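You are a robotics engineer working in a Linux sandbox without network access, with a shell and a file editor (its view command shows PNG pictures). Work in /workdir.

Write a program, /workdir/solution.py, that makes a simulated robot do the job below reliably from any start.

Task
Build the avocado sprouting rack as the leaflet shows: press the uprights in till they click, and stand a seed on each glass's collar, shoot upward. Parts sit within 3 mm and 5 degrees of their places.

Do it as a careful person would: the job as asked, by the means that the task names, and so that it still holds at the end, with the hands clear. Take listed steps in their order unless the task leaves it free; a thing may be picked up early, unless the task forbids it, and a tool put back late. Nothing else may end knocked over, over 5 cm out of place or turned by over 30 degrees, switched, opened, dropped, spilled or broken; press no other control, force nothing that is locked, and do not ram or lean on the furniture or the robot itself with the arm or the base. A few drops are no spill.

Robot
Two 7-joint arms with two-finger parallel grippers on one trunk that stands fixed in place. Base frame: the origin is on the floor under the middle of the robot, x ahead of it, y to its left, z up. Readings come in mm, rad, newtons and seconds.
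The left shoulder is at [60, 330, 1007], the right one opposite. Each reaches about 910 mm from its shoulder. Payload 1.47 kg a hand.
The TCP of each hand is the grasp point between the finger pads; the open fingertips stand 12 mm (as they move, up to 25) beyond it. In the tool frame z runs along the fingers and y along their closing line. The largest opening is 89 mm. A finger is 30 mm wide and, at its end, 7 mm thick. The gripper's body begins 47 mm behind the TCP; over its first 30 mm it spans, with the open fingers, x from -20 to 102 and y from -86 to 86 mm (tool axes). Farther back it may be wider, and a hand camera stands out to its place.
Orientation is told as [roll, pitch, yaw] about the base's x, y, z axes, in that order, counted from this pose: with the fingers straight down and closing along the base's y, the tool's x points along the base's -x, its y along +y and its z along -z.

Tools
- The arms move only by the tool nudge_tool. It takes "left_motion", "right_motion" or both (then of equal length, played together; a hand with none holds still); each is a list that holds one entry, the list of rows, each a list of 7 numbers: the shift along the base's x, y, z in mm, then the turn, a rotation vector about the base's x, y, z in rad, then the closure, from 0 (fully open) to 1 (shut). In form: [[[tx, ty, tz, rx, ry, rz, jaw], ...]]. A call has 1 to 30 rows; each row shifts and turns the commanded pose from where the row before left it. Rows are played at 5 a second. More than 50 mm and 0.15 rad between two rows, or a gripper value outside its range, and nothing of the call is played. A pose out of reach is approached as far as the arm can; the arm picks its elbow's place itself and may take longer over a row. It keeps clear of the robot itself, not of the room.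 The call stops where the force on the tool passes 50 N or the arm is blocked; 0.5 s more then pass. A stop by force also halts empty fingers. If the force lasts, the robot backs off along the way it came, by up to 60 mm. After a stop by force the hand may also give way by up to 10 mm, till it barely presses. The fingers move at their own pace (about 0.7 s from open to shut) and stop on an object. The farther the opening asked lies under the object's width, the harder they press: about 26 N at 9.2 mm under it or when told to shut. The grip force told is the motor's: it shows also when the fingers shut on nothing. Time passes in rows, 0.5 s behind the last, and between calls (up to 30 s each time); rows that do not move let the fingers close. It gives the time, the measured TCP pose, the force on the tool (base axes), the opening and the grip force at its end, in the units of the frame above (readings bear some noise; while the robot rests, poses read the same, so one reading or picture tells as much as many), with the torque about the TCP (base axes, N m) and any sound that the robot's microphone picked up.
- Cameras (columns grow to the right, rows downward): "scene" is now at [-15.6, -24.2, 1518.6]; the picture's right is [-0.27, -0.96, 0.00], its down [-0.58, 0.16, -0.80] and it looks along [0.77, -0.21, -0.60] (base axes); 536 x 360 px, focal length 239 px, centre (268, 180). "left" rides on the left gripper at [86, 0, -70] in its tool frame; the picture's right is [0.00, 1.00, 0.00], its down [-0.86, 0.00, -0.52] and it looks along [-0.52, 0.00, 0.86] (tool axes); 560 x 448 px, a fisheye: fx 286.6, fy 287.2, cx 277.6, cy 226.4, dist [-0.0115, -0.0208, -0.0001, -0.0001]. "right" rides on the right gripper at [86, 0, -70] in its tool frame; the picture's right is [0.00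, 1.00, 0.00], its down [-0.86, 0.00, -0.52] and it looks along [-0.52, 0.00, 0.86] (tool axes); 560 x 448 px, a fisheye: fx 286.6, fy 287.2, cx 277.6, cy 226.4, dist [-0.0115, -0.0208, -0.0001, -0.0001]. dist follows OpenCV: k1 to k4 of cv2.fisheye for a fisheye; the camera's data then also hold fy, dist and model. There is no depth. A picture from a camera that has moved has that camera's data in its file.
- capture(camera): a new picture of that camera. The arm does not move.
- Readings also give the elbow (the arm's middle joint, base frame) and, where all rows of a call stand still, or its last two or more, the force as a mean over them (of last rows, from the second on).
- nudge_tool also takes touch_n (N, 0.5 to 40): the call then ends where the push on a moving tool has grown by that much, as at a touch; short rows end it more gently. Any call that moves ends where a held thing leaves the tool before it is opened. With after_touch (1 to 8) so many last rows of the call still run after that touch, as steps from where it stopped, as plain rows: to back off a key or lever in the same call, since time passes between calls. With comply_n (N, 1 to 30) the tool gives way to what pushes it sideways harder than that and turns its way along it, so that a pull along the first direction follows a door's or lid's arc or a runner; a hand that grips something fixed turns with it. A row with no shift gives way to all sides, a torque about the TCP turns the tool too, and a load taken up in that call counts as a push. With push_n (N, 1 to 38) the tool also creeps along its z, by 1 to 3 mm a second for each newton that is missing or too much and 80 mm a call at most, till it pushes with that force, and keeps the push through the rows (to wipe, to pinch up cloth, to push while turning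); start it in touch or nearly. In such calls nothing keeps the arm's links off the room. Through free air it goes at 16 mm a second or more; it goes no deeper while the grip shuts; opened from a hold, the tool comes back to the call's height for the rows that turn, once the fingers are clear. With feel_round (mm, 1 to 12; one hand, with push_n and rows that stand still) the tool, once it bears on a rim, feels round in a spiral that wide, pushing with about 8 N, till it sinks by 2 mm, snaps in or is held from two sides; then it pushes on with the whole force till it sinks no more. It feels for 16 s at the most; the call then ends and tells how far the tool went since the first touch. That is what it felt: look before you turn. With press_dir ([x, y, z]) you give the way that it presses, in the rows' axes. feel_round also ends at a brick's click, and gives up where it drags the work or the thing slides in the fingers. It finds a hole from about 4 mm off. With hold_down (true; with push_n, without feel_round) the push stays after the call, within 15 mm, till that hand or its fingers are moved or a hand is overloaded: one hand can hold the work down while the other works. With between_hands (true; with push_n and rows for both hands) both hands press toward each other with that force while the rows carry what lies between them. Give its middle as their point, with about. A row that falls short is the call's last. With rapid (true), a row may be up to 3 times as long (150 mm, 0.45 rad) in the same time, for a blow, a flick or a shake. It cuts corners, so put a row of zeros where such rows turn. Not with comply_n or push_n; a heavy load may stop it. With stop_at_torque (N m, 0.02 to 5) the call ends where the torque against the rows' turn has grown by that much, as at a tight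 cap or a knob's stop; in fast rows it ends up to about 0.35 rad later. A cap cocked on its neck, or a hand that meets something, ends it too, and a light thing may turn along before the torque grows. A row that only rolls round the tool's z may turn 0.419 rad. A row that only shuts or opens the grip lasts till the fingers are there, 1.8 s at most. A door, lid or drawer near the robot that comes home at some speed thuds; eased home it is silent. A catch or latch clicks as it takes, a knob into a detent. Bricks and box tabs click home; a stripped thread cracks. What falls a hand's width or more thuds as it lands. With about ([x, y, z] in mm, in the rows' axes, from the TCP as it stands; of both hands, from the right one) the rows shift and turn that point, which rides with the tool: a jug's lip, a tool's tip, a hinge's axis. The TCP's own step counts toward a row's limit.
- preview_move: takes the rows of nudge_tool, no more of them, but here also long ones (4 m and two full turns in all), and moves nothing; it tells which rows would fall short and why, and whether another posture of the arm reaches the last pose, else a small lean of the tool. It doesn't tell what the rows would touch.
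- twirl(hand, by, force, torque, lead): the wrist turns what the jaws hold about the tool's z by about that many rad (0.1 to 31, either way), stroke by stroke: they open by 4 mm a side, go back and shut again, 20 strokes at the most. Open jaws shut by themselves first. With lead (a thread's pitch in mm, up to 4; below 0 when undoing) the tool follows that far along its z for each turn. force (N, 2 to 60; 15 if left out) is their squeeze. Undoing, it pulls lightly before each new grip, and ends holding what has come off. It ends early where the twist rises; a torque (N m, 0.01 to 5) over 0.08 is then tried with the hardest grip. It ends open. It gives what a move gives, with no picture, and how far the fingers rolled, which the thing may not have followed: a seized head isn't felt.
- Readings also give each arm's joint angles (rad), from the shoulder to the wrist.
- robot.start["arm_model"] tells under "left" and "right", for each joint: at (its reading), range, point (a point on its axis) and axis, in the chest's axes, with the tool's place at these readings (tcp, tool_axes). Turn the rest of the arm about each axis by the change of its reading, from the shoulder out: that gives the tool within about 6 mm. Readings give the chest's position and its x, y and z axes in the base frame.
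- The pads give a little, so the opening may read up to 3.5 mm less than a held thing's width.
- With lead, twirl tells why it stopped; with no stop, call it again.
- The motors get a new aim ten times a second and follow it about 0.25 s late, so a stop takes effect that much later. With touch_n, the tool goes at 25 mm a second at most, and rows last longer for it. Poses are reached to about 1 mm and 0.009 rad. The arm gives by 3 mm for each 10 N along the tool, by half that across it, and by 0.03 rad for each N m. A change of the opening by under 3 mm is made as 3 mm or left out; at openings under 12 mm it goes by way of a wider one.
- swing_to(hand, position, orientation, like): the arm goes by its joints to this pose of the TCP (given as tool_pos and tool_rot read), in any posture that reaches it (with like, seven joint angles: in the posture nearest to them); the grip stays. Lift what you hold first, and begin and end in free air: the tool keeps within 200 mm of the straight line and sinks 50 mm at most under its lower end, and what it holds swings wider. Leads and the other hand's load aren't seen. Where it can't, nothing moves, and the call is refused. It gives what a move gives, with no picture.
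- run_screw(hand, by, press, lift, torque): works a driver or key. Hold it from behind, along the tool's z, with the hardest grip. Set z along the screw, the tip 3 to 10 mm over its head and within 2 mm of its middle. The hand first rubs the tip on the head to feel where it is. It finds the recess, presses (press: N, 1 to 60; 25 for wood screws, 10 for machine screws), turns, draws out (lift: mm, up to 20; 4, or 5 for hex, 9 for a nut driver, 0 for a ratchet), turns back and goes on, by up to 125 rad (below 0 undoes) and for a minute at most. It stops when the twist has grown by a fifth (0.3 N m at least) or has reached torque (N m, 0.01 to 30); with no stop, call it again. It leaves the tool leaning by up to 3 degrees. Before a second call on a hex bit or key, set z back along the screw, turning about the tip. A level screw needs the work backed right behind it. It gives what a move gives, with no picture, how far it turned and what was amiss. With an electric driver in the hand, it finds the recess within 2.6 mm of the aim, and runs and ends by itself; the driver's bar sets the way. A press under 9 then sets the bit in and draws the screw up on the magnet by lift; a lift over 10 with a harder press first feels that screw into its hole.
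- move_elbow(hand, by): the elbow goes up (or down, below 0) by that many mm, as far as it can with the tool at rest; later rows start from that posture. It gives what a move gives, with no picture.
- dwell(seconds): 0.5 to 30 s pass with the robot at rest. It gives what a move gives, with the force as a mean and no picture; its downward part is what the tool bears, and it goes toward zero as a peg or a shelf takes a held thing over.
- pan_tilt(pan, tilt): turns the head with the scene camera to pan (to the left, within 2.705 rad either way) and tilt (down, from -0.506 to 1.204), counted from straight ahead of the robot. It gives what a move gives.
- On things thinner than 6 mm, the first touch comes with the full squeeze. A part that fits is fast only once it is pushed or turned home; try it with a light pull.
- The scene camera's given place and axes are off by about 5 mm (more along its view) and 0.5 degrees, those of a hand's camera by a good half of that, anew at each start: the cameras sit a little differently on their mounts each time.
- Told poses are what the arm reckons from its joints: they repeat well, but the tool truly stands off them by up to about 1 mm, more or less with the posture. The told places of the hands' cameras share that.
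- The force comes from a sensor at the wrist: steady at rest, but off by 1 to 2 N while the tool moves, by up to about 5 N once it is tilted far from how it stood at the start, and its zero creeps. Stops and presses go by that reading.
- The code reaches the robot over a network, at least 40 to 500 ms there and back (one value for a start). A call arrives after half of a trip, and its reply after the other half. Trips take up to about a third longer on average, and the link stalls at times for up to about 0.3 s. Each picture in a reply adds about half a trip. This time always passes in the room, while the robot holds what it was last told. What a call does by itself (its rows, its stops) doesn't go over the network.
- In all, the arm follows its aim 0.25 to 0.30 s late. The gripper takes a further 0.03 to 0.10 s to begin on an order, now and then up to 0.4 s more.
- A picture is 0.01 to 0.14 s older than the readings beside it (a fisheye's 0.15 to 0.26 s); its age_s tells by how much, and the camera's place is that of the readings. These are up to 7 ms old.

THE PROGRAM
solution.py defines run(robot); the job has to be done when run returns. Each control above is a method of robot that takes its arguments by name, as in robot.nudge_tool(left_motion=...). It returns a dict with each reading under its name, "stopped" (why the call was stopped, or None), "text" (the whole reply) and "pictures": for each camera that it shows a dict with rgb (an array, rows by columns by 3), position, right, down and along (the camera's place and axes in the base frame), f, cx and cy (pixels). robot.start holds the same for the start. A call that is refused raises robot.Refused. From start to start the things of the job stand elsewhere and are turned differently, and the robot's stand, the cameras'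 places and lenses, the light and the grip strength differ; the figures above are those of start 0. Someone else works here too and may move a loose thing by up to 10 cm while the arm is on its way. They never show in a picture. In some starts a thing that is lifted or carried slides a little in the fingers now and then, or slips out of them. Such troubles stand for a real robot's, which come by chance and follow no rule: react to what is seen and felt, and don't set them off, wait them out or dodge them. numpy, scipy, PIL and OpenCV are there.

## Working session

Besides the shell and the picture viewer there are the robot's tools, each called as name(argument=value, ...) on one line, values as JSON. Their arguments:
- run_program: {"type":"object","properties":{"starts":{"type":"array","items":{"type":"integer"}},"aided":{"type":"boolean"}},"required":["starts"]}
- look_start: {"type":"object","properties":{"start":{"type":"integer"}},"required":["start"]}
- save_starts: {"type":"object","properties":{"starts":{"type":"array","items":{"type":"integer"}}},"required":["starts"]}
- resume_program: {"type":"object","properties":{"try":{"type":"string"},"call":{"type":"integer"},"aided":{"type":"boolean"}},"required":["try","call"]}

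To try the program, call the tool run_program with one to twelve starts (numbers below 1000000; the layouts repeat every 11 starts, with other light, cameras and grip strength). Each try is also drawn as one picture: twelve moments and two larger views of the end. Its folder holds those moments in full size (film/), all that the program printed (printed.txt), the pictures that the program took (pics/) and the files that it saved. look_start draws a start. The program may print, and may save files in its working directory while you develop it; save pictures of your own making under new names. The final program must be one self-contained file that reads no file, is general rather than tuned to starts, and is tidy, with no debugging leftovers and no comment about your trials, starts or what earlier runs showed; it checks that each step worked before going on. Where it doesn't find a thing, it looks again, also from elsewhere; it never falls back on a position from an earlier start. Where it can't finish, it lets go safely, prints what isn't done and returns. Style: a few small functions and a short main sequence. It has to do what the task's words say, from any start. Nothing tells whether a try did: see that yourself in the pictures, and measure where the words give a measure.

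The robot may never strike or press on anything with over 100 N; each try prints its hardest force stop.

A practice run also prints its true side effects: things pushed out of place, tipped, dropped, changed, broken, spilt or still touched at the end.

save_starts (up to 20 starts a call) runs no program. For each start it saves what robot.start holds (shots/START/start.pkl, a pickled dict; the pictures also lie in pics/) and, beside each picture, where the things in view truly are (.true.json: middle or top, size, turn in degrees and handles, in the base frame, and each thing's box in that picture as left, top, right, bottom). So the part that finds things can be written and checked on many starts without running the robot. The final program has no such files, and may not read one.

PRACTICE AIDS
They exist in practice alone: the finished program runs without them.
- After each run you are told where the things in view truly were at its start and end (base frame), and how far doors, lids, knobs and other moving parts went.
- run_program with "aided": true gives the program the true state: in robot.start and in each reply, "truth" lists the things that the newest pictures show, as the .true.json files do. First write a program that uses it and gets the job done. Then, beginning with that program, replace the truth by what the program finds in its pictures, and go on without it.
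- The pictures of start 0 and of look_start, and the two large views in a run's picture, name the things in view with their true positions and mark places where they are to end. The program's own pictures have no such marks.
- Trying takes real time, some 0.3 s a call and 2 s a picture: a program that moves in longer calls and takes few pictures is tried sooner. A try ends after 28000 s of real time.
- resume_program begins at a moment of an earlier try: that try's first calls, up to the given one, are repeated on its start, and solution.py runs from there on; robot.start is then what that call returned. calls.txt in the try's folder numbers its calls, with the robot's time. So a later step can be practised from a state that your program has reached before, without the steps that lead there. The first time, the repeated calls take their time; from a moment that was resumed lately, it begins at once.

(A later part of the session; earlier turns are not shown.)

```bash
cd /workdir; cat dev/hooks.py; cat dev/mk.sh dev/lg.sh; cat dev/rp.py; ls runs
```

```text
# ======== practice logging (not part of the final program) ========
import pickle as _pk, sys as _sys, traceback as _tb
np.set_printoptions(suppress=True, linewidth=200, precision=1)
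_NAMES = {'base': 'rack base', 'rail': 'rack rail', 'upright': 'rack upright', 'glass': 'sprouting glass', 'collar': 'seed collar', 'seed': 'sprouted seed'}
class _Spy:
    def __init__(s, robot):
        s._r = robot; s.start = robot.start; s.Refused = robot.Refused; s.n = 0; s.t = 0; s.truth = robot.start.get('truth') or []
        s.f = open('log.txt', 'w'); s.fits = []
    def w(s, *a): s.f.write(' '.join(str(x) for x in a) + '\n'); s.f.flush()
    def __getattr__(s, name):
        f = getattr(s._r, name)
        def call(**kw):
            r = f(**kw); s.n += 1; s.t = r.get('t', s.t)
            if r.get('truth') is not None: s.truth = r['truth']
            for p in (r.get('pictures') or {}).values(): p['call'] = s.n; p['cam'] = kw.get('camera')
            extra = [l[:110] for l in r['text'].split('\n') if not l.startswith(('stops so', 't:', 'left_', 'right_', 'chest', 'head', 'left joints', 'right joints'))]
            if name == 'nudge_tool':
                h = 'left' if 'left_motion' in kw else 'right'; rows = np.array(kw[h + '_motion'][0])
                s.w(f'  .{s.n} {s.t} {h[0]} n{len(rows)} d{rows[:, :3].sum(0)} {"touch" if "touch_n" in kw else ""} -> {r[h + "_tool_pos"]} F{r[h + "_ft_force"]} w{r[h + "_gripper_width"]}', extra or '')
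            elif name != 'capture': s.w(f'  .{s.n} {name}', extra or '')
            return r
        return call
    def true(s, part, pose):
        c = carry(pose, (0, 0, part.top / 2)); T = [t for t in s.truth if t['name'] == _NAMES[part.name]]
        if not T: return ''
        t = min(T, key=lambda t: np.linalg.norm(t['centre'] - c))
        tilt = np.degrees(np.arccos(min(1, pose[2, 2])))
        return f"err {c - t['centre']} tilt {tilt:.1f}/{t['tilt']} true {t['centre']} yaw {t['yaw']}"
def _d(T): return f"{T[:3, 3]} {Rotation.from_matrix(T[:3, :3]).as_rotvec(degrees=True)}"
_run, _fit = run, fit
def run(robot):
    spy = _Spy(robot); last = {}
    def fit2(pics, outlines, guess, slack, *a):
        r = _fit(pics, outlines, guess, slack, *a); who = _sys._getframe(1).f_code.co_name; last['share'] = r[1]
        if who == '<listcomp>': who = _sys._getframe(2).f_code.co_name
        if who == 'measure': last['best'] = max(last['best'], r[1])
        if who == 'sight_rack': last['rack'] = r[1]
        if who != 'search':
            spy.fits.append(dict(who=who, pics=[{k: v for k, v in p.items() if k != 'rgb'} for p in pics], outlines=[tuple(o) for o in outlines], guess=guess, slack=slack, args=a, result=r, truth=spy.truth, part=last.get('part')))
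            spy.w(f'    fit#{len(spy.fits) - 1} {who} pics {[p["call"] for p in pics]} share {r[1]:.2f} moved {_d(inv(guess) @ r[0])}')
        return r
    globals()['fit'] = fit2
    globals()['print'] = lambda *a: (spy.w('PRINT', *a), _sys.stdout.write(f'[{spy.n}] ' + ' '.join(map(str, a)) + '\n'))
    def wrap(cls, name, after):
        f = getattr(cls, name)
        def g(self, *a, **k):
            if name == 'fit_part': last['part'] = a[0].name; spy.w(f'=== {a[0].name} seat {a[1][:3, 3]} call {spy.n}')
            if name == 'measure': last['grip'] = a[0].grip; last['best'] = 0
            r = f(self, *a, **k); after(self, r, *a, **k); return r
        setattr(cls, name, g)
    wrap(Job, 'fit_part', lambda *a: None)
    wrap(Job, 'get_bearings', lambda j, r, arm: spy.w('BEARINGS', arm.side, arm.camera, _d(j.base), spy.true(BASE, j.base)))
    wrap(Job, 'survey', lambda j, r, parts, **k: [spy.w('SURVEY', p.name, [x[:3, 3] for x in j.loose[p]]) for p in parts])
    wrap(Job, 'plan', lambda j, r, part, seat: spy.w('PLAN', r[1].side, 'lean', r[2], 'take', r[3][:3, 3], round(yaw_of(r[3])), 'put', round(yaw_of(j.base @ r[4]))))
    wrap(Job, 'pick', lambda j, r, arm, part, *a: spy.w('PICK', part.name, spy.true(part, r)))
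    def measured(j, r, arm, seat, *a):
        part = arm.part; under = min((s for p, s in j.built if p is part.on), key=lambda s: apart(s, seat))
        spy.w('MEASURE', part.name, f"{last['best']:.2f}", spy.true(part, arm.tool @ inv(arm.grip)).split('true')[0], '| slid', _d(up(-part.hold) @ last['grip'] @ inv(arm.grip) @ up(part.hold)), '| rack', f"{last['rack']:.2f}", spy.true(part.on, j.base @ under).split('tilt')[0])
    def lowered(j, r, height, *a):
        if j.part: spy.w('LOWER', r, f'{j.tool[2, 3] - height - 9:.1f}', j.force, spy.true(j.part, j.tool @ inv(j.grip)))
    wrap(Arm, 'lower', lowered)
    wrap(Job, 'measure', measured)
    wrap(Job, 'check_seated', lambda j, r, arm, part, seat: spy.w('SEATED', part.name, f'{last["share"]:.2f}', _d(inv(r[2]) @ r[0]) if r else '', spy.true(part, j.base @ seat)))
    _look = Arm.look
    def look(a): p = _look(a); p.update(tool=a.tool, opening=a.opening, grip=a.grip); return p
    Arm.look = look
    try: _run(spy)
    except Exception: spy.w(_tb.format_exc()); _sys.stdout.write(_tb.format_exc()[-600:])
    _pk.dump(spy.fits, open('fits.pkl', 'wb'))
#!/bin/bash
cd /workdir; cat dev/main.py dev/hooks.py > solution.py; python3 -c "import ast;ast.parse(open('solution.py').read())"
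#!/bin/bash
for d in /workdir/runs/$1*; do echo "## $d"; grep -vE "^  \.|^    fit" $d/log.txt | cut -c1-${2:-190}; done
import sys, glob, pickle, json, importlib
sys.path.insert(0,'/workdir/dev')
from main import *
import main as M
from PIL import Image
np.set_printoptions(suppress=True,linewidth=200,precision=1)
NAMES = {'base': 'rack base', 'rail': 'rack rail', 'upright': 'rack upright', 'glass': 'sprouting glass', 'collar': 'seed collar', 'seed': 'sprouted seed'}
def picfiles(run):
    calls=[int(l.split()[0]) for l in open(f'{run}/calls.txt') if l.strip().endswith('capture')]
    files=sorted([f for f in glob.glob(f'{run}/pics/*.png') if '/000_' not in f], key=lambda f:int(f.split('/')[-1].split('_')[0]))
    return dict(zip(calls[-len(files):],files))
class Run:
    def __init__(s,run):
        s.run=glob.glob(f'/workdir/runs/{run}*')[0]; s.files=picfiles(s.run); s.fits=pickle.load(open(s.run+'/fits.pkl','rb'))
    def pic(s,p): return {**p,'rgb':np.array(Image.open(s.files[p['call']]).convert('RGB')).astype(np.float32)}
    def pics(s,i): return [s.pic(p) for p in s.fits[i]['pics']]
def desc(T): return f"{T[:3,3]} {Rotation.from_matrix(T[:3,:3]).as_rotvec(degrees=True)}"
def draw(pic,outlines,pose,s=2,crop=None,extra=(),gain=1):
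    im=cv2.resize(np.clip(255*(pic['rgb']/255)**(1/gain),0,255).astype(np.uint8),None,fx=s,fy=s,interpolation=cv2.INTER_CUBIC)
    def dot(a,c): cv2.circle(im,tuple(np.round((a+0.5)*s-0.5).astype(int)),0 if s<3 else 1,c,-1)
    if outlines:
        pts,out,rise=edge_points(outlines,pose,pic['position']); sh=in_view(pic,pts)
        off,peak,_=edge_offsets(pic,pts,out,rise,2)
        for a,v,o,p in zip(project(pic,pts),sh,off,peak):
            dot(a,(80,80,255) if not v else (0,255,0) if abs(o)<1 and p>0.035 else (255,0,0))
    for P in extra:
        for a in project(pic,P): dot(a,(255,255,0))
    if crop is not None: im=im[crop[1]*s:crop[3]*s,crop[0]*s:crop[2]*s]
    return im[::-1,::-1]
def stack(ims,cols=1):
    w=max(i.shape[1] for i in ims);h=max(i.shape[0] for i in ims)
    W=np.zeros((h*((len(ims)+cols-1)//cols),w*cols,3),np.uint8)
    for k,i in enumerate(ims):
        if i.ndim==2: i=np.dstack([i]*3)
        W[(k//cols)*h:(k//cols)*h+i.shape[0],(k%cols)*w:(k%cols)*w+i.shape[1]]=i
    return W
def save(im,p='/workdir/pics/a.png'): Image.fromarray(np.ascontiguousarray(im)).save(p)
def plane(c,T,o,u,v,ur,vr,s=4,grid=10,gain=1):
    U=np.arange(ur[0],ur[1],1/s); V=np.arange(vr[0],vr[1],1/s)
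    P=carry(T,np.array(o,float)+U[None,:,None]*np.array(u,float)+V[:,None,None]*np.array(v,float))
    im=np.clip(255*(colours(c,P)/255)**(1/gain),0,255).astype(np.uint8)
    if grid:
        for a in range(int(np.ceil(ur[0]/grid))*grid,int(ur[1]),grid):
            x=int(round((a-ur[0])*s)); im[::4,min(x,im.shape[1]-1)]=(255,0,0) if a==0 else (0,255,255)
            if a%(2*grid)==0: cv2.putText(im,str(a),(x+1,10),0,0.35,(255,255,0),1)
        for a in range(int(np.ceil(vr[0]/grid))*grid,int(vr[1]),grid):
            y=int(round((a-vr[0])*s)); im[min(y,im.shape[0]-1),::4]=(255,0,0) if a==0 else (0,255,255)
            if a%(2*grid)==0: cv2.putText(im,str(a),(1,y-1),0,0.35,(255,255,0),1)
    return im
def OL(f): return [Outline(*o) for o in f['outlines']]
002_start0
003_start0
004_start0
005_start0
006_start0
007_start0
008_start0
009_start0
010_start1
011_start2
011_start3
011_start4
011_start5
011_start6
011_start7
012_start5
013_start5
014_start5
015_start11
015_start12
015_start13
015_start14
015_start15
015_start16
015_start17
015_start18
015_start19
015_start20
016_start11
017_start1
018_start1
019_start2
019_start3
019_start4
019_start5
```

```bash
cd /workdir; sed -n 334,452p dev/main.py
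```

```text
class Arm:
    def __init__(self, robot, side):
        self.robot, self.side, self.sign = robot, side, 1 if side == 'left' else -1
        self.shoulder = np.array([60, 330 * self.sign, 1007.0])
        self.home = level((400, 470 * self.sign, 1020)) @ hand(10)
        self.part = self.grip = None    # what it holds, and the tool's pose in that part's frame
        self.closure, self.clicks = 0.0, 0
        self.note(robot.start)
        self.camera = carry(inv(self.tool), robot.start['pictures'][side]['position'])
        self.aim = self.tool[:3, 3].copy()

    def note(self, reply):
        turn = Rotation.from_euler('xyz', reply[self.side + '_tool_rot']).as_rotvec(degrees=True)
        self.tool = frame(reply[self.side + '_tool_pos'], turn) @ frame(turn=(0, 180, 0))
        self.force = np.array(reply[self.side + '_ft_force'])
        self.opening = reply[self.side + '_gripper_width']
        self.clicks += any('heard' in line and ('snap' in line or 'click' in line)
                           for line in reply.get('text', '').splitlines())

    def reaches(self, tool, spare=20):
        wrist = carry(tool, (0, 0, -247)) - self.shoulder
        along = wrist @ tool[:3, 2]
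        return np.hypot(along, np.sqrt(wrist @ wrist - along ** 2) - 76) < 648 - spare

    def bearing(self, pose):
        return np.degrees(np.arctan2(*(pose[:3, 3] - self.shoulder)[1::-1]))

    def swing_home(self):
        """Brings the arm into its working posture, with the camera in front."""
        angles = Rotation.from_matrix((self.home @ frame(turn=(0, 180, 0)))[:3, :3]).as_euler('xyz')
        self.note(self.robot.swing_to(hand=self.side, position=self.home[:3, 3].tolist(),
                                      orientation=angles.tolist(), like=[0, 0, 0, 1.9, 0, 1.3, 0]))
        self.aim = self.tool[:3, 3].copy()

    def play(self, steps, **options):
        """Plays rows of shift and turn; returns why they were stopped, if they were."""
        for first in range(0, len(steps), 30):
            rows = np.array(steps[first:first + 30], float)
            motion = [[[*row, self.closure] for row in rows.tolist()]]
            reply = self.robot.nudge_tool(**{self.side + '_motion': motion}, **options)
            self.note(reply)
            if reply['stopped']:
                sideways = np.abs(rows[:, :2]).sum() > 0
                self.aim = np.r_[self.tool[:2, 3] if sideways else self.aim[:2], self.tool[2, 3]]
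                return reply['stopped']
            self.aim = self.aim + rows[:, :3].sum(0)
        return None

    def move(self, *tools, opening=None, pace=35):
        """Moves through free air by way of the given tool poses and comes to rest."""
        if opening is not None:
            self.closure = float(1 - opening / FULL_OPENING)
        steps, place, axes = [], self.aim, self.tool[:3, :3]
        for tool in tools:
            shift, turn = tool[:3, 3] - place, Rotation.from_matrix(tool[:3, :3] @ axes.T).as_rotvec()
            count = int(max(np.linalg.norm(shift) / pace, np.linalg.norm(turn) / 0.11)) + 1
            steps += [np.r_[shift, turn] / count] * count
            place, axes = tool[:3, 3], tool[:3, :3]
        stopped = self.play(steps + [np.zeros(6)] * 2)
        miss = self.tool[:3, 3] - self.aim
        self.aim = self.aim + miss * (0.25 if np.linalg.norm(miss) < 2 else 1)
        if stopped:
            raise Trouble(f'the {self.side} arm was {stopped}')

    def shift(self, shift, pace, **options):
        count = int(np.linalg.norm(shift) / pace) + 1
        return self.play([np.r_[shift, 0, 0, 0] / count] * count, **options)

    def lower(self, height, pace, force):
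        """Goes straight down to the given height of the TCP; returns whether a touch ended it."""
        return bool(self.shift((0, 0, height - self.aim[2]), pace, touch_n=force))

    def set_fingers(self, opening):
        self.closure = float(1 - opening / FULL_OPENING)
        self.play([np.zeros(6)])

    def holds(self):
        return self.part is not None and -4 < self.opening - self.part.width < 2

    def check_held(self):
        if not self.holds():
            raise Trouble(f'the {self.part.name} is not in the fingers')

    def take(self, part, pose):
        self.set_fingers(0)
        self.part, self.grip = part, inv(pose) @ self.tool
        self.check_held()

    def let_go(self, part):
        """Opens the fingers and lifts them clear of the part."""
        self.set_fingers(max(self.opening, part.width + 10))
        self.part = None
        self.shift((0, 0, part.top - part.low + 20), 20)

    def finger_bodies(self):
        return [carry(self.tool, body) for body in fingers(self.opening)]

    def look(self):
        return {**picture(self.robot, self.side), 'position': carry(self.tool, self.camera), 'blockers': self.finger_bodies()}

    def calibrate(self, pic):
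        """Learns the camera's true place from where its own open fingertips show; returns the corrected picture."""
        end, half = tip(self.opening) - 1.9, self.opening / 2
        pads = [Outline(grid((-14, 15), (s * half, s * (half + 7.4)), (end - 20, end)), GREY) for s in (1, -1)]
        seen, share = fit([{**pic, 'blockers': []}], pads, self.tool, (5, 5, 5, 0.01, 0.01, 0.01), (20, 14, 10, 6, 4, 2, 2))
        if share < 0.4:
            raise Trouble(f'the {self.side} camera does not show its fingers')
        error = self.tool[:3, 3] - seen[:3, 3]
        self.camera += error @ self.tool[:3, :3]
        return shifted(pic, frame(error))


def picture(robot, camera):
    pic = robot.capture(camera=camera)['pictures'][camera]
    vectors = {name: np.array(pic[name], float) for name in ('position', 'right', 'down', 'along')}
    return {**pic, **vectors, 'rgb': np.asarray(pic['rgb'], np.float32), 'blockers': []}
```

```bash
cd /workdir; dev/lg.sh 019_start5 170 | grep -n -E "PRINT|===|rail" | head -60
```

```text
5:SURVEY rail [array([594. , -34.8, 753.8])]
9:=== upright seat [-150.    0.    8.] call 16
21:=== upright seat [150.   0.   8.] call 58
27:=== rail seat [ 0.  0. 70.] call 83
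29:PICK rail err [-0.5  0.1 -0.2] tilt 0.0/0 true [594.0, -36.0, 760.0] yaw -87.0
30:PRINT Looking again: the right arm was stopped in row 6 (right hand): the held thing left the tool; the commanded pose is now the measured one.
31:SURVEY rail [array([572.8, -40.3, 753.8])]
32:=== rail seat [ 0.  0. 70.] call 101
34:PRINT Looking again: the rail is not where it was seen.
35:SURVEY rail [array([602.5, -48.3, 753.8])]
36:=== rail seat [ 0.  0. 70.] call 114
38:PICK rail err [ 0.8 -0.8 -0.2] tilt 0.0/0 true [601.0, -49.0, 760.0] yaw -90.0
39:MEASURE rail 0.34 err [-0.3 -0.   0.3] tilt 0.5/0  | slid [0.3 0.3 0.6] [0.  0.3 0.1] | rack 0.90 err [-1.6 -0.2 -0.2] 
41:SEATED rail 0.46 [-0.1 -0.3  0.3] [0.3 0.1 0. ] err [-0.6 -0.2 -0.2] tilt 0.0/0 true [702.0, -30.0, 830.0] yaw -87.0
42:=== glass seat [-105.    0.    7.] call 128
50:=== glass seat [-35.   0.   7.] call 150
58:=== glass seat [35.  0.  7.] call 170
66:=== glass seat [105.   0.   7.] call 189
72:PRINT Looking again: the rail is not where it was seen.
74:=== glass seat [105.   0.   7.] call 209
88:=== collar seat [105.   0. 103.] call 247
94:=== collar seat [ 35.   0. 103.] call 261
100:=== collar seat [-35.   0. 103.] call 274
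106:=== collar seat [-105.    0.  103.] call 287
112:=== seed seat [105.   0. 109.] call 300
118:=== seed seat [ 35.   0. 109.] call 313
124:=== seed seat [-35.   0. 109.] call 326
130:=== seed seat [-105.    0.  109.] call 339
136:PRINT The rack is built.
```

```bash
cd /workdir; sed -n '/=== glass seat \[105.   0.   7.\] call 189/,/=== collar/p' runs/019_start5/log.txt | cut -c1-200; cat runs/019_start5/printed.txt | head -20
```

```text
=== glass seat [105.   0.   7.] call 189
PLAN left lean 38 take [687.5 209.7 753.8] -10 put -47
  .190 384.6 l n10 d[-16.7 202.3 -18.2]  -> [677.2, 212.1, 895.8] F[0.6, -1.6, -0.5] w60.0 
    fit#88 pick pics [191] share 0.99 moved [-1.4 -0.6 -0. ] [ 0. -0. -0.]
  .192 386.1 l n3 d[-1.4 -0.5 -6. ]  -> [675.9, 210.8, 889.3] F[0.5, -1.4, -0.5] w60.0 
  .193 388.0 l n6 d[  0.    0.  -28.9] touch -> [675.9, 211.1, 860.7] F[0.4, -1.3, -0.3] w60.0 
    fit#89 pick pics [194] share 1.00 moved [-0.5  0.1 -0. ] [ 0. -0. -0.]
  .195 389.8 l n1 d[0. 0. 0.]  -> [675.8, 211.1, 860.8] F[0.4, -1.4, -0.4] w42.1 
PICK glass err [-0.4  0.4 -0.2] tilt 0.0/0 true [686.0, 209.0, 806.0] yaw -87.0
  .196 393.1 l n13 d[ -53.7 -132.8  112.1]  -> [622.2, 78.4, 972.5] F[0.4, -1.4, -0.9] w42.1 
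    fit#90 sight_rack pics [197] share 0.57 moved [-0.2  0.2  0.4] [ 0.   0.1 -0.1]
    fit#91 measure pics [197] share 0.76 moved [ 0.2 -0.  -0.4] [ 0.1 -0.3 -0. ]
    fit#92 measure pics [197] share 0.76 moved [ 0.2 -0.   5.6] [ 0.1 -0.3 -0. ]
    fit#93 measure pics [197] share 0.76 moved [-0.4 -0.   5.6] [ 0.1 -6.2  0. ]
    fit#94 measure pics [197] share 0.56 moved [ 1.8 -0.1  7. ] [-0.2 -0.6 -0. ]
MEASURE glass 0.76 err [ 0.   0.1 -1. ] tilt 0.1/0  | slid [ 0.2 -0.  -0.4] [ 0.1 -0.3 -0. ] | rack 0.57 err [ 0.2 -0.6 -0.2] 
  .198 395.4 l n7 d[ 69.9   3.4 -24.5]  -> [691.9, 81.6, 947.6] F[0.5, -1.4, -0.9] w42.1 
  .199 402.1 l n30 d[  0.    0.  -59.2] touch -> [692.3, 81.9, 887.7] F[0.8, -1.4, -1.1] w42.1 
  .200 404.3 l n15 d[  0.    0.  -29.6] touch -> [692.0, 82.0, 878.1] F[0.5, -1.2, -1.3] w42.1 ['stopped in row 7 (left hand): the force on the tool changed by as much as was asked; the commanded pose
LOWER True 9.9 [ 0.5 -1.2 -1.3] err [ 0.   0.2 -0.3] tilt 0.4/0 true [699.0, 74.0, 823.0] yaw -124.0
  .201 406.5 l n8 d[ 0.1  0.  85.1]  -> [692.1, 81.7, 964.3] F[0.6, -1.3, -1.4] w42.1 
  .202 408.4 l n6 d[-69.9  -3.4   9.7]  -> [622.6, 78.1, 973.5] F[0.4, -1.6, -1.1] w42.1 
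    fit#95 sight_rack pics [203] share 0.54 moved [0.1 0.1 0.4] [-0.  0. -0.]
  .204 411.7 l n12 d[ 53.3 132.9 -87.1]  -> [675.1, 211.9, 885.6] F[0.4, -1.6, -1.3] w42.1 
  .205 415.5 l n18 d[  0.    0.  -35.5] touch -> [675.0, 211.3, 860.8] F[0.2, -1.8, -0.2] w42.1 ['stopped in row 15 (left hand): the force on the tool changed by as much as was asked; the commanded po
LOWER True 1.2 [ 0.2 -1.8 -0.2] err [ 0.  -0.6 -0.6] tilt 0.2/0 true [685.0, 210.0, 806.0] yaw -87.0
  .206 416.5 l n1 d[0. 0. 0.]  -> [675.0, 211.4, 860.8] F[0.0, -1.5, -0.3] w52.0 
  .207 417.8 l n3 d[ 0.  0. 45.]  -> [674.9, 212.0, 904.9] F[0.2, -2.0, -0.5] w52.0 
PRINT Looking again: the rail is not where it was seen.
  .208 419.9 l n7 d[-14.5  26.3  98. ]  -> [661.0, 237.9, 1004.0] F[0.5, -1.4, -0.7] w88.8 
SURVEY glass [array([685.7, 209.7, 753.8])]
=== glass seat [105.   0.   7.] call 209
PLAN left lean 38 take [685.7 209.7 753.8] -10 put -47
  .210 422.9 l n8 d[  14.8  -26.2 -108.2]  -> [675.6, 212.2, 895.7] F[0.3, -1.6, -0.3] w60.0 
    fit#96 pick pics [211] share 0.99 moved [-0.8 -0.5 -0. ] [ 0. -0. -0.]
  .212 424.4 l n3 d[-0.8 -0.6 -6. ]  -> [674.5, 211.1, 889.5] F[0.6, -1.7, -0.5] w60.0 
  .213 426.2 l n6 d[  0.   0. -29.] touch -> [675.1, 211.5, 861.3] F[0.3, -1.6, -0.3] w60.0 
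    fit#97 pick pics [214] share 1.00 moved [-0.6 -0.2 -0. ] [ 0. -0.  0.]
  .215 428.2 l n1 d[0. 0. 0.]  -> [674.8, 211.1, 861.3] F[0.5, -1.3, -0.2] w42.1 
PICK glass err [ 0.3  0.3 -0.2] tilt 0.0/0 true [684.0, 209.0, 806.0] yaw -87.0
  .216 431.5 l n13 d[ -52.1 -133.   112.6]  -> [622.5, 77.9, 973.5] F[0.7, -1.5, -1.3] w42.1 
    fit#98 sight_rack pics [217] share 0.58 moved [ 0.2 -0.3  0.4] [0.  0.1 0. ]
    fit#99 measure pics [217] share 0.79 moved [-0.   0.2 -0.6] [ 0.1 -0.3  0. ]
    fit#100 measure pics [217] share 0.79 moved [-0.   0.2  5.4] [ 0.1 -0.3  0. ]
    fit#101 measure pics [217] share 0.79 moved [-0.6  0.2  5.3] [ 0.1 -6.3  0. ]
    fit#102 measure pics [217] share 0.53 moved [1.  0.1 6. ] [-0.1  2.5  0. ]
MEASURE glass 0.79 err [ 0.6 -0.2 -0.6] tilt 0.7/0  | slid [-0.   0.2 -0.6] [ 0.1 -0.3  0. ] | rack 0.58 err [ 0.5 -0.4 -0.2] 
  .218 433.9 l n7 d[ 70.2   3.5 -24.4]  -> [693.0, 81.3, 949.0] F[0.7, -1.4, -1.2] w42.1 
  .219 440.5 l n30 d[  0.    0.  -59.3] touch -> [693.2, 82.0, 888.5] F[0.3, -1.5, -1.0] w42.1 
  .220 442.7 l n15 d[  0.    0.  -29.7] touch -> [693.0, 81.2, 878.9] F[0.3, -1.4, -1.4] w42.1 ['stopped in row 7 (left hand): the force on the tool changed by as much as was asked; the commanded pose
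LOWER True 9.9 [ 0.3 -1.4 -1.4] err [ 0.3 -0.  -0.3] tilt 0.2/0 true [699.0, 74.0, 823.0] yaw -124.0
  .221 444.9 l n8 d[-0.   0.1 85.1]  -> [692.8, 81.4, 965.1] F[0.5, -1.5, -1.5] w42.1 
  .222 446.8 l n6 d[-69.9  -3.4   9.7]  -> [622.7, 78.1, 974.4] F[0.5, -1.5, -1.3] w42.1 
    fit#103 sight_rack pics [223] share 0.57 moved [0.1 0.5 0.4] [ 0.   0.1 -0. ]
    fit#104 measure pics [223] share 0.79 moved [-0.2 -0.1  0. ] [-0.   0.3  0. ]
    fit#105 measure pics [223] share 0.77 moved [-0.3 -0.1  6. ] [-0.   0.3  0. ]
    fit#106 measure pics [223] share 0.78 moved [-0.9 -0.1  5.9] [-0.  -5.7  0. ]
    fit#107 measure pics [223] share 0.54 moved [ 1.4 -0.1  7.6] [-0.  -0.1  0. ]
MEASURE glass 0.79 err [-0.2  0.3 -0.7] tilt 0.2/0  | slid [-0.2 -0.1  0. ] [-0.   0.3  0. ] | rack 0.57 err [ 0.  -0.3 -0.2] 
  .224 449.1 l n7 d[ 69.7   3.4 -25.2]  -> [692.6, 81.4, 949.1] F[0.5, -1.4, -1.3] w42.1 
  .225 455.8 l n30 d[  0.    0.  -59.4] touch -> [693.0, 81.5, 889.4] F[0.6, -1.7, -1.1] w42.1 
  .226 458.0 l n15 d[  0.    0.  -29.7] touch -> [693.0, 80.9, 878.6] F[0.4, -1.5, -1.1] w42.1 ['stopped in row 8 (left hand): the force on the tool changed by as much as was asked; the commanded pose
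LOWER True 9.7 [ 0.4 -1.5 -1.1] err [-0.   0.1 -0.6] tilt 0.3/0 true [699.0, 74.0, 823.0] yaw -124.0
  .227 460.3 l n8 d[ 0.   0.  85.3]  -> [692.8, 81.0, 964.2] F[0.6, -1.7, -1.0] w42.1 
  .228 462.3 l n7 d[-70.   -3.3   9.9]  -> [623.0, 77.7, 974.5] F[0.6, -1.6, -1.2] w42.1 
    fit#108 sight_rack pics [229] share 0.56 moved [-0.1 -0.5  0.4] [0.  0.1 0. ]
    fit#109 measure pics [229] share 0.76 moved [ 0.2  0.  -0.1] [ 0.1 -0.   0. ]
    fit#110 measure pics [229] share 0.76 moved [0.2 0.  5.9] [ 0.1 -0.   0. ]
    fit#111 measure pics [229] share 0.76 moved [-0.5  0.   5.9] [ 0.1 -6.   0. ]
    fit#112 measure pics [229] share 0.55 moved [ 1.8 -0.   7.4] [-0.1 -0.2  0. ]
MEASURE glass 0.76 err [ 0.3 -0.2 -0.7] tilt 0.1/0  | slid [ 0.2  0.  -0.1] [ 0.1 -0.   0. ] | rack 0.56 err [ 0.6 -0.4 -0.2] 
  .230 464.7 l n7 d[ 70.2   4.4 -25.1]  -> [692.5, 82.7, 949.0] F[0.4, -1.6, -1.2] w42.1 
  .231 471.4 l n30 d[  0.    0.  -59.3] touch -> [692.6, 81.8, 889.0] F[0.3, -1.8, -1.1] w42.1 
  .232 473.4 l n15 d[  0.    0.  -29.7] touch -> [693.2, 82.2, 879.5] F[0.4, -1.8, -0.5] w42.1 ['stopped in row 7 (left hand): the force on the tool changed by as much as was asked; the commanded pose
LOWER True 10.6 [ 0.4 -1.8 -0.5] err [ 0.4 -0.1 -0.6] tilt 0.4/0 true [699.0, 75.0, 824.0] yaw -124.0
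  .233 475.7 l n8 d[ 0.1 -0.1 84.4]  -> [692.4, 82.3, 964.1] F[0.4, -1.9, -1.4] w42.1 
  .234 477.5 l n6 d[-69.7  -4.3  10. ]  -> [623.1, 77.9, 974.3] F[0.7, -1.9, -1.1] w42.1 
    fit#113 sight_rack pics [235] share 0.57 moved [0.2 0.3 0.4] [ 0.   0.1 -0. ]
    fit#114 measure pics [235] share 0.77 moved [-0.1  0.1 -0. ] [ 0.   0.2 -0. ]
    fit#115 measure pics [235] share 0.78 moved [-0.1  0.1  6. ] [0.  0.2 0. ]
    fit#116 measure pics [235] share 0.77 moved [-0.7  0.1  5.9] [ 0.  -5.8 -0. ]
    fit#117 measure pics [235] share 0.58 moved [1.6 0.  7.4] [-0.1 -0.1  0. ]
MEASURE glass 0.78 err [ 0.2  0.7 -0.9] tilt 0.4/0  | slid [-0.1  0.1 -0. ] [ 0.   0.2 -0. ] | rack 0.57 err [ 0.3 -0.3 -0.2] 
  .236 479.7 l n6 d[ 69.7   2.6 -25.1]  -> [692.9, 80.6, 948.3] F[0.5, -1.7, -1.3] w42.1 
  .237 486.4 l n30 d[  0.    0.  -59.2] touch -> [693.1, 80.7, 888.7] F[0.5, -1.8, -1.2] w42.1 
  .238 488.3 l n15 d[  0.    0.  -29.6] touch -> [693.1, 80.9, 880.1] F[0.0, -1.3, -0.6] w42.1 ['stopped in row 6 (left hand): the force on the tool changed by as much as was asked; the commanded pose
LOWER True 11.2 [ 0.  -1.3 -0.6] err [ 0.6 -0.  -1.1] tilt 0.1/0 true [699.0, 74.0, 825.0] yaw -124.0
  .239 490.5 l n8 d[-0.   0.  83.8]  -> [693.2, 80.6, 964.8] F[0.2, -1.8, -1.1] w42.1 
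  .240 492.6 l n7 d[-70.1  -2.5   9.8]  -> [622.4, 78.4, 974.4] F[0.4, -1.7, -1.4] w42.1 
    fit#118 sight_rack pics [241] share 0.57 moved [-0.2 -0.1  0.5] [-0.   0.1 -0. ]
    fit#119 measure pics [241] share 0.79 moved [0.  0.  0.2] [-0. -0. -0.]
    fit#120 measure pics [241] share 0.79 moved [0.  0.  6.1] [-0. -0. -0.]
    fit#121 measure pics [241] share 0.79 moved [-0.6  0.   6.1] [-0. -6. -0.]
    fit#122 measure pics [241] share 0.56 moved [1.7 0.  7.6] [-0.1 -0.4  0. ]
MEASURE glass 0.79 err [-0.1  0.3 -0.6] tilt 0.1/0  | slid [0.  0.  0.2] [-0. -0. -0.] | rack 0.57 err [ 0.4 -0.6 -0.2] 
  .242 494.8 l n6 d[ 69.2   3.  -25.3]  -> [692.6, 81.1, 948.8] F[0.3, -1.8, -1.1] w42.1 
  .243 501.4 l n30 d[  0.    0.  -59.3] touch -> [692.5, 80.8, 888.8] F[0.3, -1.9, -1.0] w41.6 
  .244 504.5 l n15 d[  0.    0.  -29.7] touch -> [693.1, 81.7, 870.4] F[0.3, -1.9, -0.3] w41.6 ['stopped in row 12 (left hand): the force on the tool changed by as much as was asked; the commanded pos
LOWER True 1.6 [ 0.3 -1.9 -0.3] err [ 0.3 -0.3  0.4] tilt 0.3/1 true [699.0, 75.0, 814.0] yaw -126.0
  .245 505.6 l n1 d[0. 0. 0.]  -> [691.9, 81.5, 870.5] F[0.2, -1.8, -0.6] w52.0 
  .246 506.8 l n3 d[ 0.  0. 45.]  -> [692.6, 81.6, 914.2] F[0.3, -2.1, -0.4] w52.0 
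    fit#123 check_seated pics [247] share 1.00 moved [-0.3  0.   0.3] [ 0.2 -0.  -0. ]
SEATED glass 1.00 [-0.3  0.   0.3] [ 0.2 -0.  -0. ] err [ 1.3 -0.7 -0.2] tilt 0.0/0 true [698.0, 75.0, 813.0] yaw -126.0
=== collar seat [105.   0. 103.] call 247
[94] Looking again: the right arm was stopped in row 6 (right hand): the held thing left the tool; the commanded pose is now the measured one.
[106] Looking again: the rail is not where it was seen.
[207] Looking again: the rail is not where it was seen.
[352] The rack is built.
```

```bash
cd /workdir; for s in 3 4 5; do dev/lg.sh 019_start$s 170 | grep -E "##|PRINT|MEASURE (collar|seed)|SEATED seed" ; done
```

```text
## /workdir/runs/019_start3
MEASURE collar 0.59 err [-0.  -0.4  0.3] tilt 0.7/1  | slid [-0.6  0.4  1.7] [ 0.   0.6 -0. ] | rack 0.98 err [ 0. -0. -1.] 
MEASURE collar 0.69 err [ 0.5 -0.2 -0.1] tilt 1.0/1  | slid [-1.3  0.7  0.9] [ 0.   0.9 -0. ] | rack 1.00 err [-0. -0. -1.] 
MEASURE collar 0.62 err [ 0.9 -0.2 -0.3] tilt 0.8/1  | slid [0.1 0.3 1.1] [0.1 0.5 0. ] | rack 1.00 err [ 0.6 -0.5 -1. ] 
MEASURE collar 0.62 err [-0.1 -0.1 -0.5] tilt 1.1/1  | slid [ 0.3 -0.1  0.9] [-0.   0.8 -0. ] | rack 1.00 err [ 0.  -0.6 -1. ] 
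MEASURE seed 0.77 err [-0.3 -0.4 -2.8] tilt 2.5/1  | slid [ 0.  -0.3 -1.6] [ 0.1 -2.8  0. ] | rack 0.84 err [-0.6  0.6 -1.5] 
SEATED seed 0.93 [ 1.9 -0.1  1.2] [ 0.3  0.3 -0. ] err [-0.6 -0.4 -1. ] tilt 0.0/0 true [699.0, 70.0, 894.0] yaw 102.0
MEASURE seed 0.67 err [ 0.4 -0.2 -1.9] tilt 3.8/1  | slid [-0.6 -0.3 -0.9] [ 0.1 -3.4  0. ] | rack 0.90 err [ 0.2 -0.8 -1.5] 
SEATED seed 0.95 [ 0.5 -0.1 -1. ] [ 0.2  0.6 -0. ] err [-0.8  0.2 -1. ] tilt 0.0/0 true [702.0, 0.0, 894.0] yaw -7.0
MEASURE seed 0.74 err [-0.5 -0.2 -2.8] tilt 4.4/0  | slid [-0.6 -0.2 -1.4] [ 0.1 -4.4  0. ] | rack 1.00 err [ 0.2  0.1 -1.5] 
SEATED seed 0.88 [ 0.4  0.2 -0.8] [0.3 0.6 0. ] err [-0.8  0.1 -1. ] tilt 0.0/0 true [706.0, -69.0, 894.0] yaw -52.0
MEASURE seed 0.75 err [-0.1  0.  -2.2] tilt 1.6/1  | slid [-0.4 -0.6 -0.9] [-0.1 -1.5  0. ] | rack 0.79 err [ 0.3  0.5 -1.5] 
SEATED seed 0.99 [-0.8  1.6 -1. ] [ 0.2  0.4 -0. ] err [ 1.3 -0.5 -1. ] tilt 0.0/0 true [706.0, -139.0, 894.0] yaw 38.0
PRINT The rack is built.
## /workdir/runs/019_start4
MEASURE collar 0.69 err [-0.3  1.   0.7] tilt 0.4/1  | slid [-0.1  0.5  1. ] [ 0.   0.1 -0. ] | rack 0.97 err [-0.2  1.3 -0.1] 
MEASURE collar 0.62 err [-0.4  1.3  1.2] tilt 0.2/1  | slid [-0.2 -0.2  0.6] [-0.   0.2 -0. ] | rack 1.00 err [-0.5  1.1 -0.1] 
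MEASURE collar 0.61 err [-1.   0.5  0.4] tilt 0.5/1  | slid [-0.5 -0.5  0.5] [-0.1  0.5  0. ] | rack 1.00 err [-0.6  0.5 -0.1] 
MEASURE collar 0.55 err [-0.1  0.8  0.8] tilt 0.5/0  | slid [ 0.2 -0.5  0.7] [0.  0.6 0. ] | rack 0.97 err [-0.3  0.8 -0.1] 
MEASURE seed 0.70 err [-0.6  0.6 -1.1] tilt 2.7/0  | slid [ 0.   0.1 -1.1] [ 0.1 -2.5  0. ] | rack 0.90 err [-0.5  1.4 -0.6] 
SEATED seed 0.97 [ 0.5 -0.5 -1.4] [0.2 0.7 0. ] err [-1.5  1.4 -0.1] tilt 0.0/0 true [700.0, 27.0, 894.0] yaw 49.0
MEASURE seed 0.70 err [-0.4  1.6 -2. ] tilt 4.1/0  | slid [-1.5 -0.  -1.8] [ 0. -4.  0.] | rack 1.00 err [-0.2  2.5 -0.6] 
SEATED seed 0.87 [ 1.3 -1.   0.4] [-0.4  0.7  0. ] err [-1.2  2.5 -0.1] tilt 0.0/0 true [699.0, -42.0, 894.0] yaw -42.0
MEASURE seed 0.66 err [-0.3  0.5 -1.4] tilt 3.0/1  | slid [-0.4 -0.1 -1.3] [ 0.1 -3.   0. ] | rack 1.00 err [-0.1  1.8 -0.6] 
SEATED seed 0.94 [ 1.  -0.4 -0.8] [0.4 0.5 0. ] err [-0.1  2.8 -0.1] tilt 0.0/0 true [700.0, -114.0, 894.0] yaw -57.0
MEASURE seed 0.78 err [-0.6  0.8 -2.2] tilt 4.1/0  | slid [-0.5 -0.2 -1.9] [-0.1 -3.8 -0. ] | rack 0.86 err [-0.4  1.1 -0.6] 
SEATED seed 1.00 [ 0.1  1.6 -2.2] [0.  0.4 0. ] err [ 0.6  0.1 -0.1] tilt 0.0/0 true [700.0, -182.0, 894.0] yaw 91.0
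PRINT The rack is built.
## /workdir/runs/019_start5
PRINT Looking again: the right arm was stopped in row 6 (right hand): the held thing left the tool; the commanded pose is now the measured one.
PRINT Looking again: the rail is not where it was seen.
PRINT Looking again: the rail is not where it was seen.
MEASURE collar 0.52 err [ 1.3 -0.3 -0.4] tilt 2.4/0  | slid [-0.1  0.2  0. ] [-0.  -2.4  0. ] | rack 0.95 err [ 0.3 -0.6 -0.2] 
MEASURE collar 0.55 err [ 0.5 -0.8 -1.1] tilt 1.3/1  | slid [-0.6 -0.2 -0.4] [ 0.1 -1.4  0. ] | rack 1.00 err [-0.  -0.8 -0.2] 
MEASURE collar 0.65 err [0.  0.2 0.5] tilt 1.3/1  | slid [-0.4 -0.3  0.7] [ 0.  -1.2  0. ] | rack 1.00 err [-0.1 -0.7 -0.2] 
MEASURE collar 0.61 err [ 0.4 -0.3  0.8] tilt 0.2/1  | slid [ 0.3 -0.1  0.4] [ 0.   0.4 -0. ] | rack 1.00 err [-0.5 -0.2 -0.2] 
MEASURE seed 0.72 err [ 0.6 -0.3 -2.9] tilt 2.7/1  | slid [-0.6  0.  -2.3] [ 0.2 -2.5  0. ] | rack 0.89 err [ 0.3  0.3 -0.7] 
SEATED seed 0.96 [2.  0.1 2.3] [ 0.2  0.4 -0. ] err [-0.7  0.3 -0.2] tilt 0.0/0 true [698.0, 75.0, 894.0] yaw 9.0
MEASURE seed 0.57 err [ 1.1 -0.7 -0.2] tilt 0.7/2  | slid [-1.5  1.1 -2. ] [-0.3  0.6 -0. ] | rack 1.00 err [ 0.3  0.2 -0.7] 
SEATED seed 0.99 [ 0.2  1.9 -0.6] [-0.1 -0.1 -0. ] err [ 1.3 -0.8 -0.2] tilt 0.0/0 true [701.0, 5.0, 894.0] yaw -25.0
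MEASURE seed 0.80 err [ 0.4 -0.5 -2.5] tilt 3.1/0  | slid [ 0.7  0.1 -1.9] [ 0.2 -2.9  0. ] | rack 0.93 err [-0.4 -0.1 -0.7] 
SEATED seed 1.00 [1.8 0.1 1. ] [-0.   0.4  0. ] err [-0.4 -0.1 -0.2] tilt 0.0/0 true [706.0, -65.0, 894.0] yaw 103.0
MEASURE seed 0.80 err [ 0.  -0.8 -2.3] tilt 1.3/0  | slid [-0.  -0.2 -1.8] [ 0.3 -1.5  0. ] | rack 0.87 err [-0.2 -0.7 -0.7] 
SEATED seed 0.99 [0.5 0.5 0.1] [ 0.   0.1 -0. ] err [-0.2  0.3 -0.2] tilt 0.0/0 true [710.0, -136.0, 894.0] yaw 33.0
PRINT The rack is built.
```

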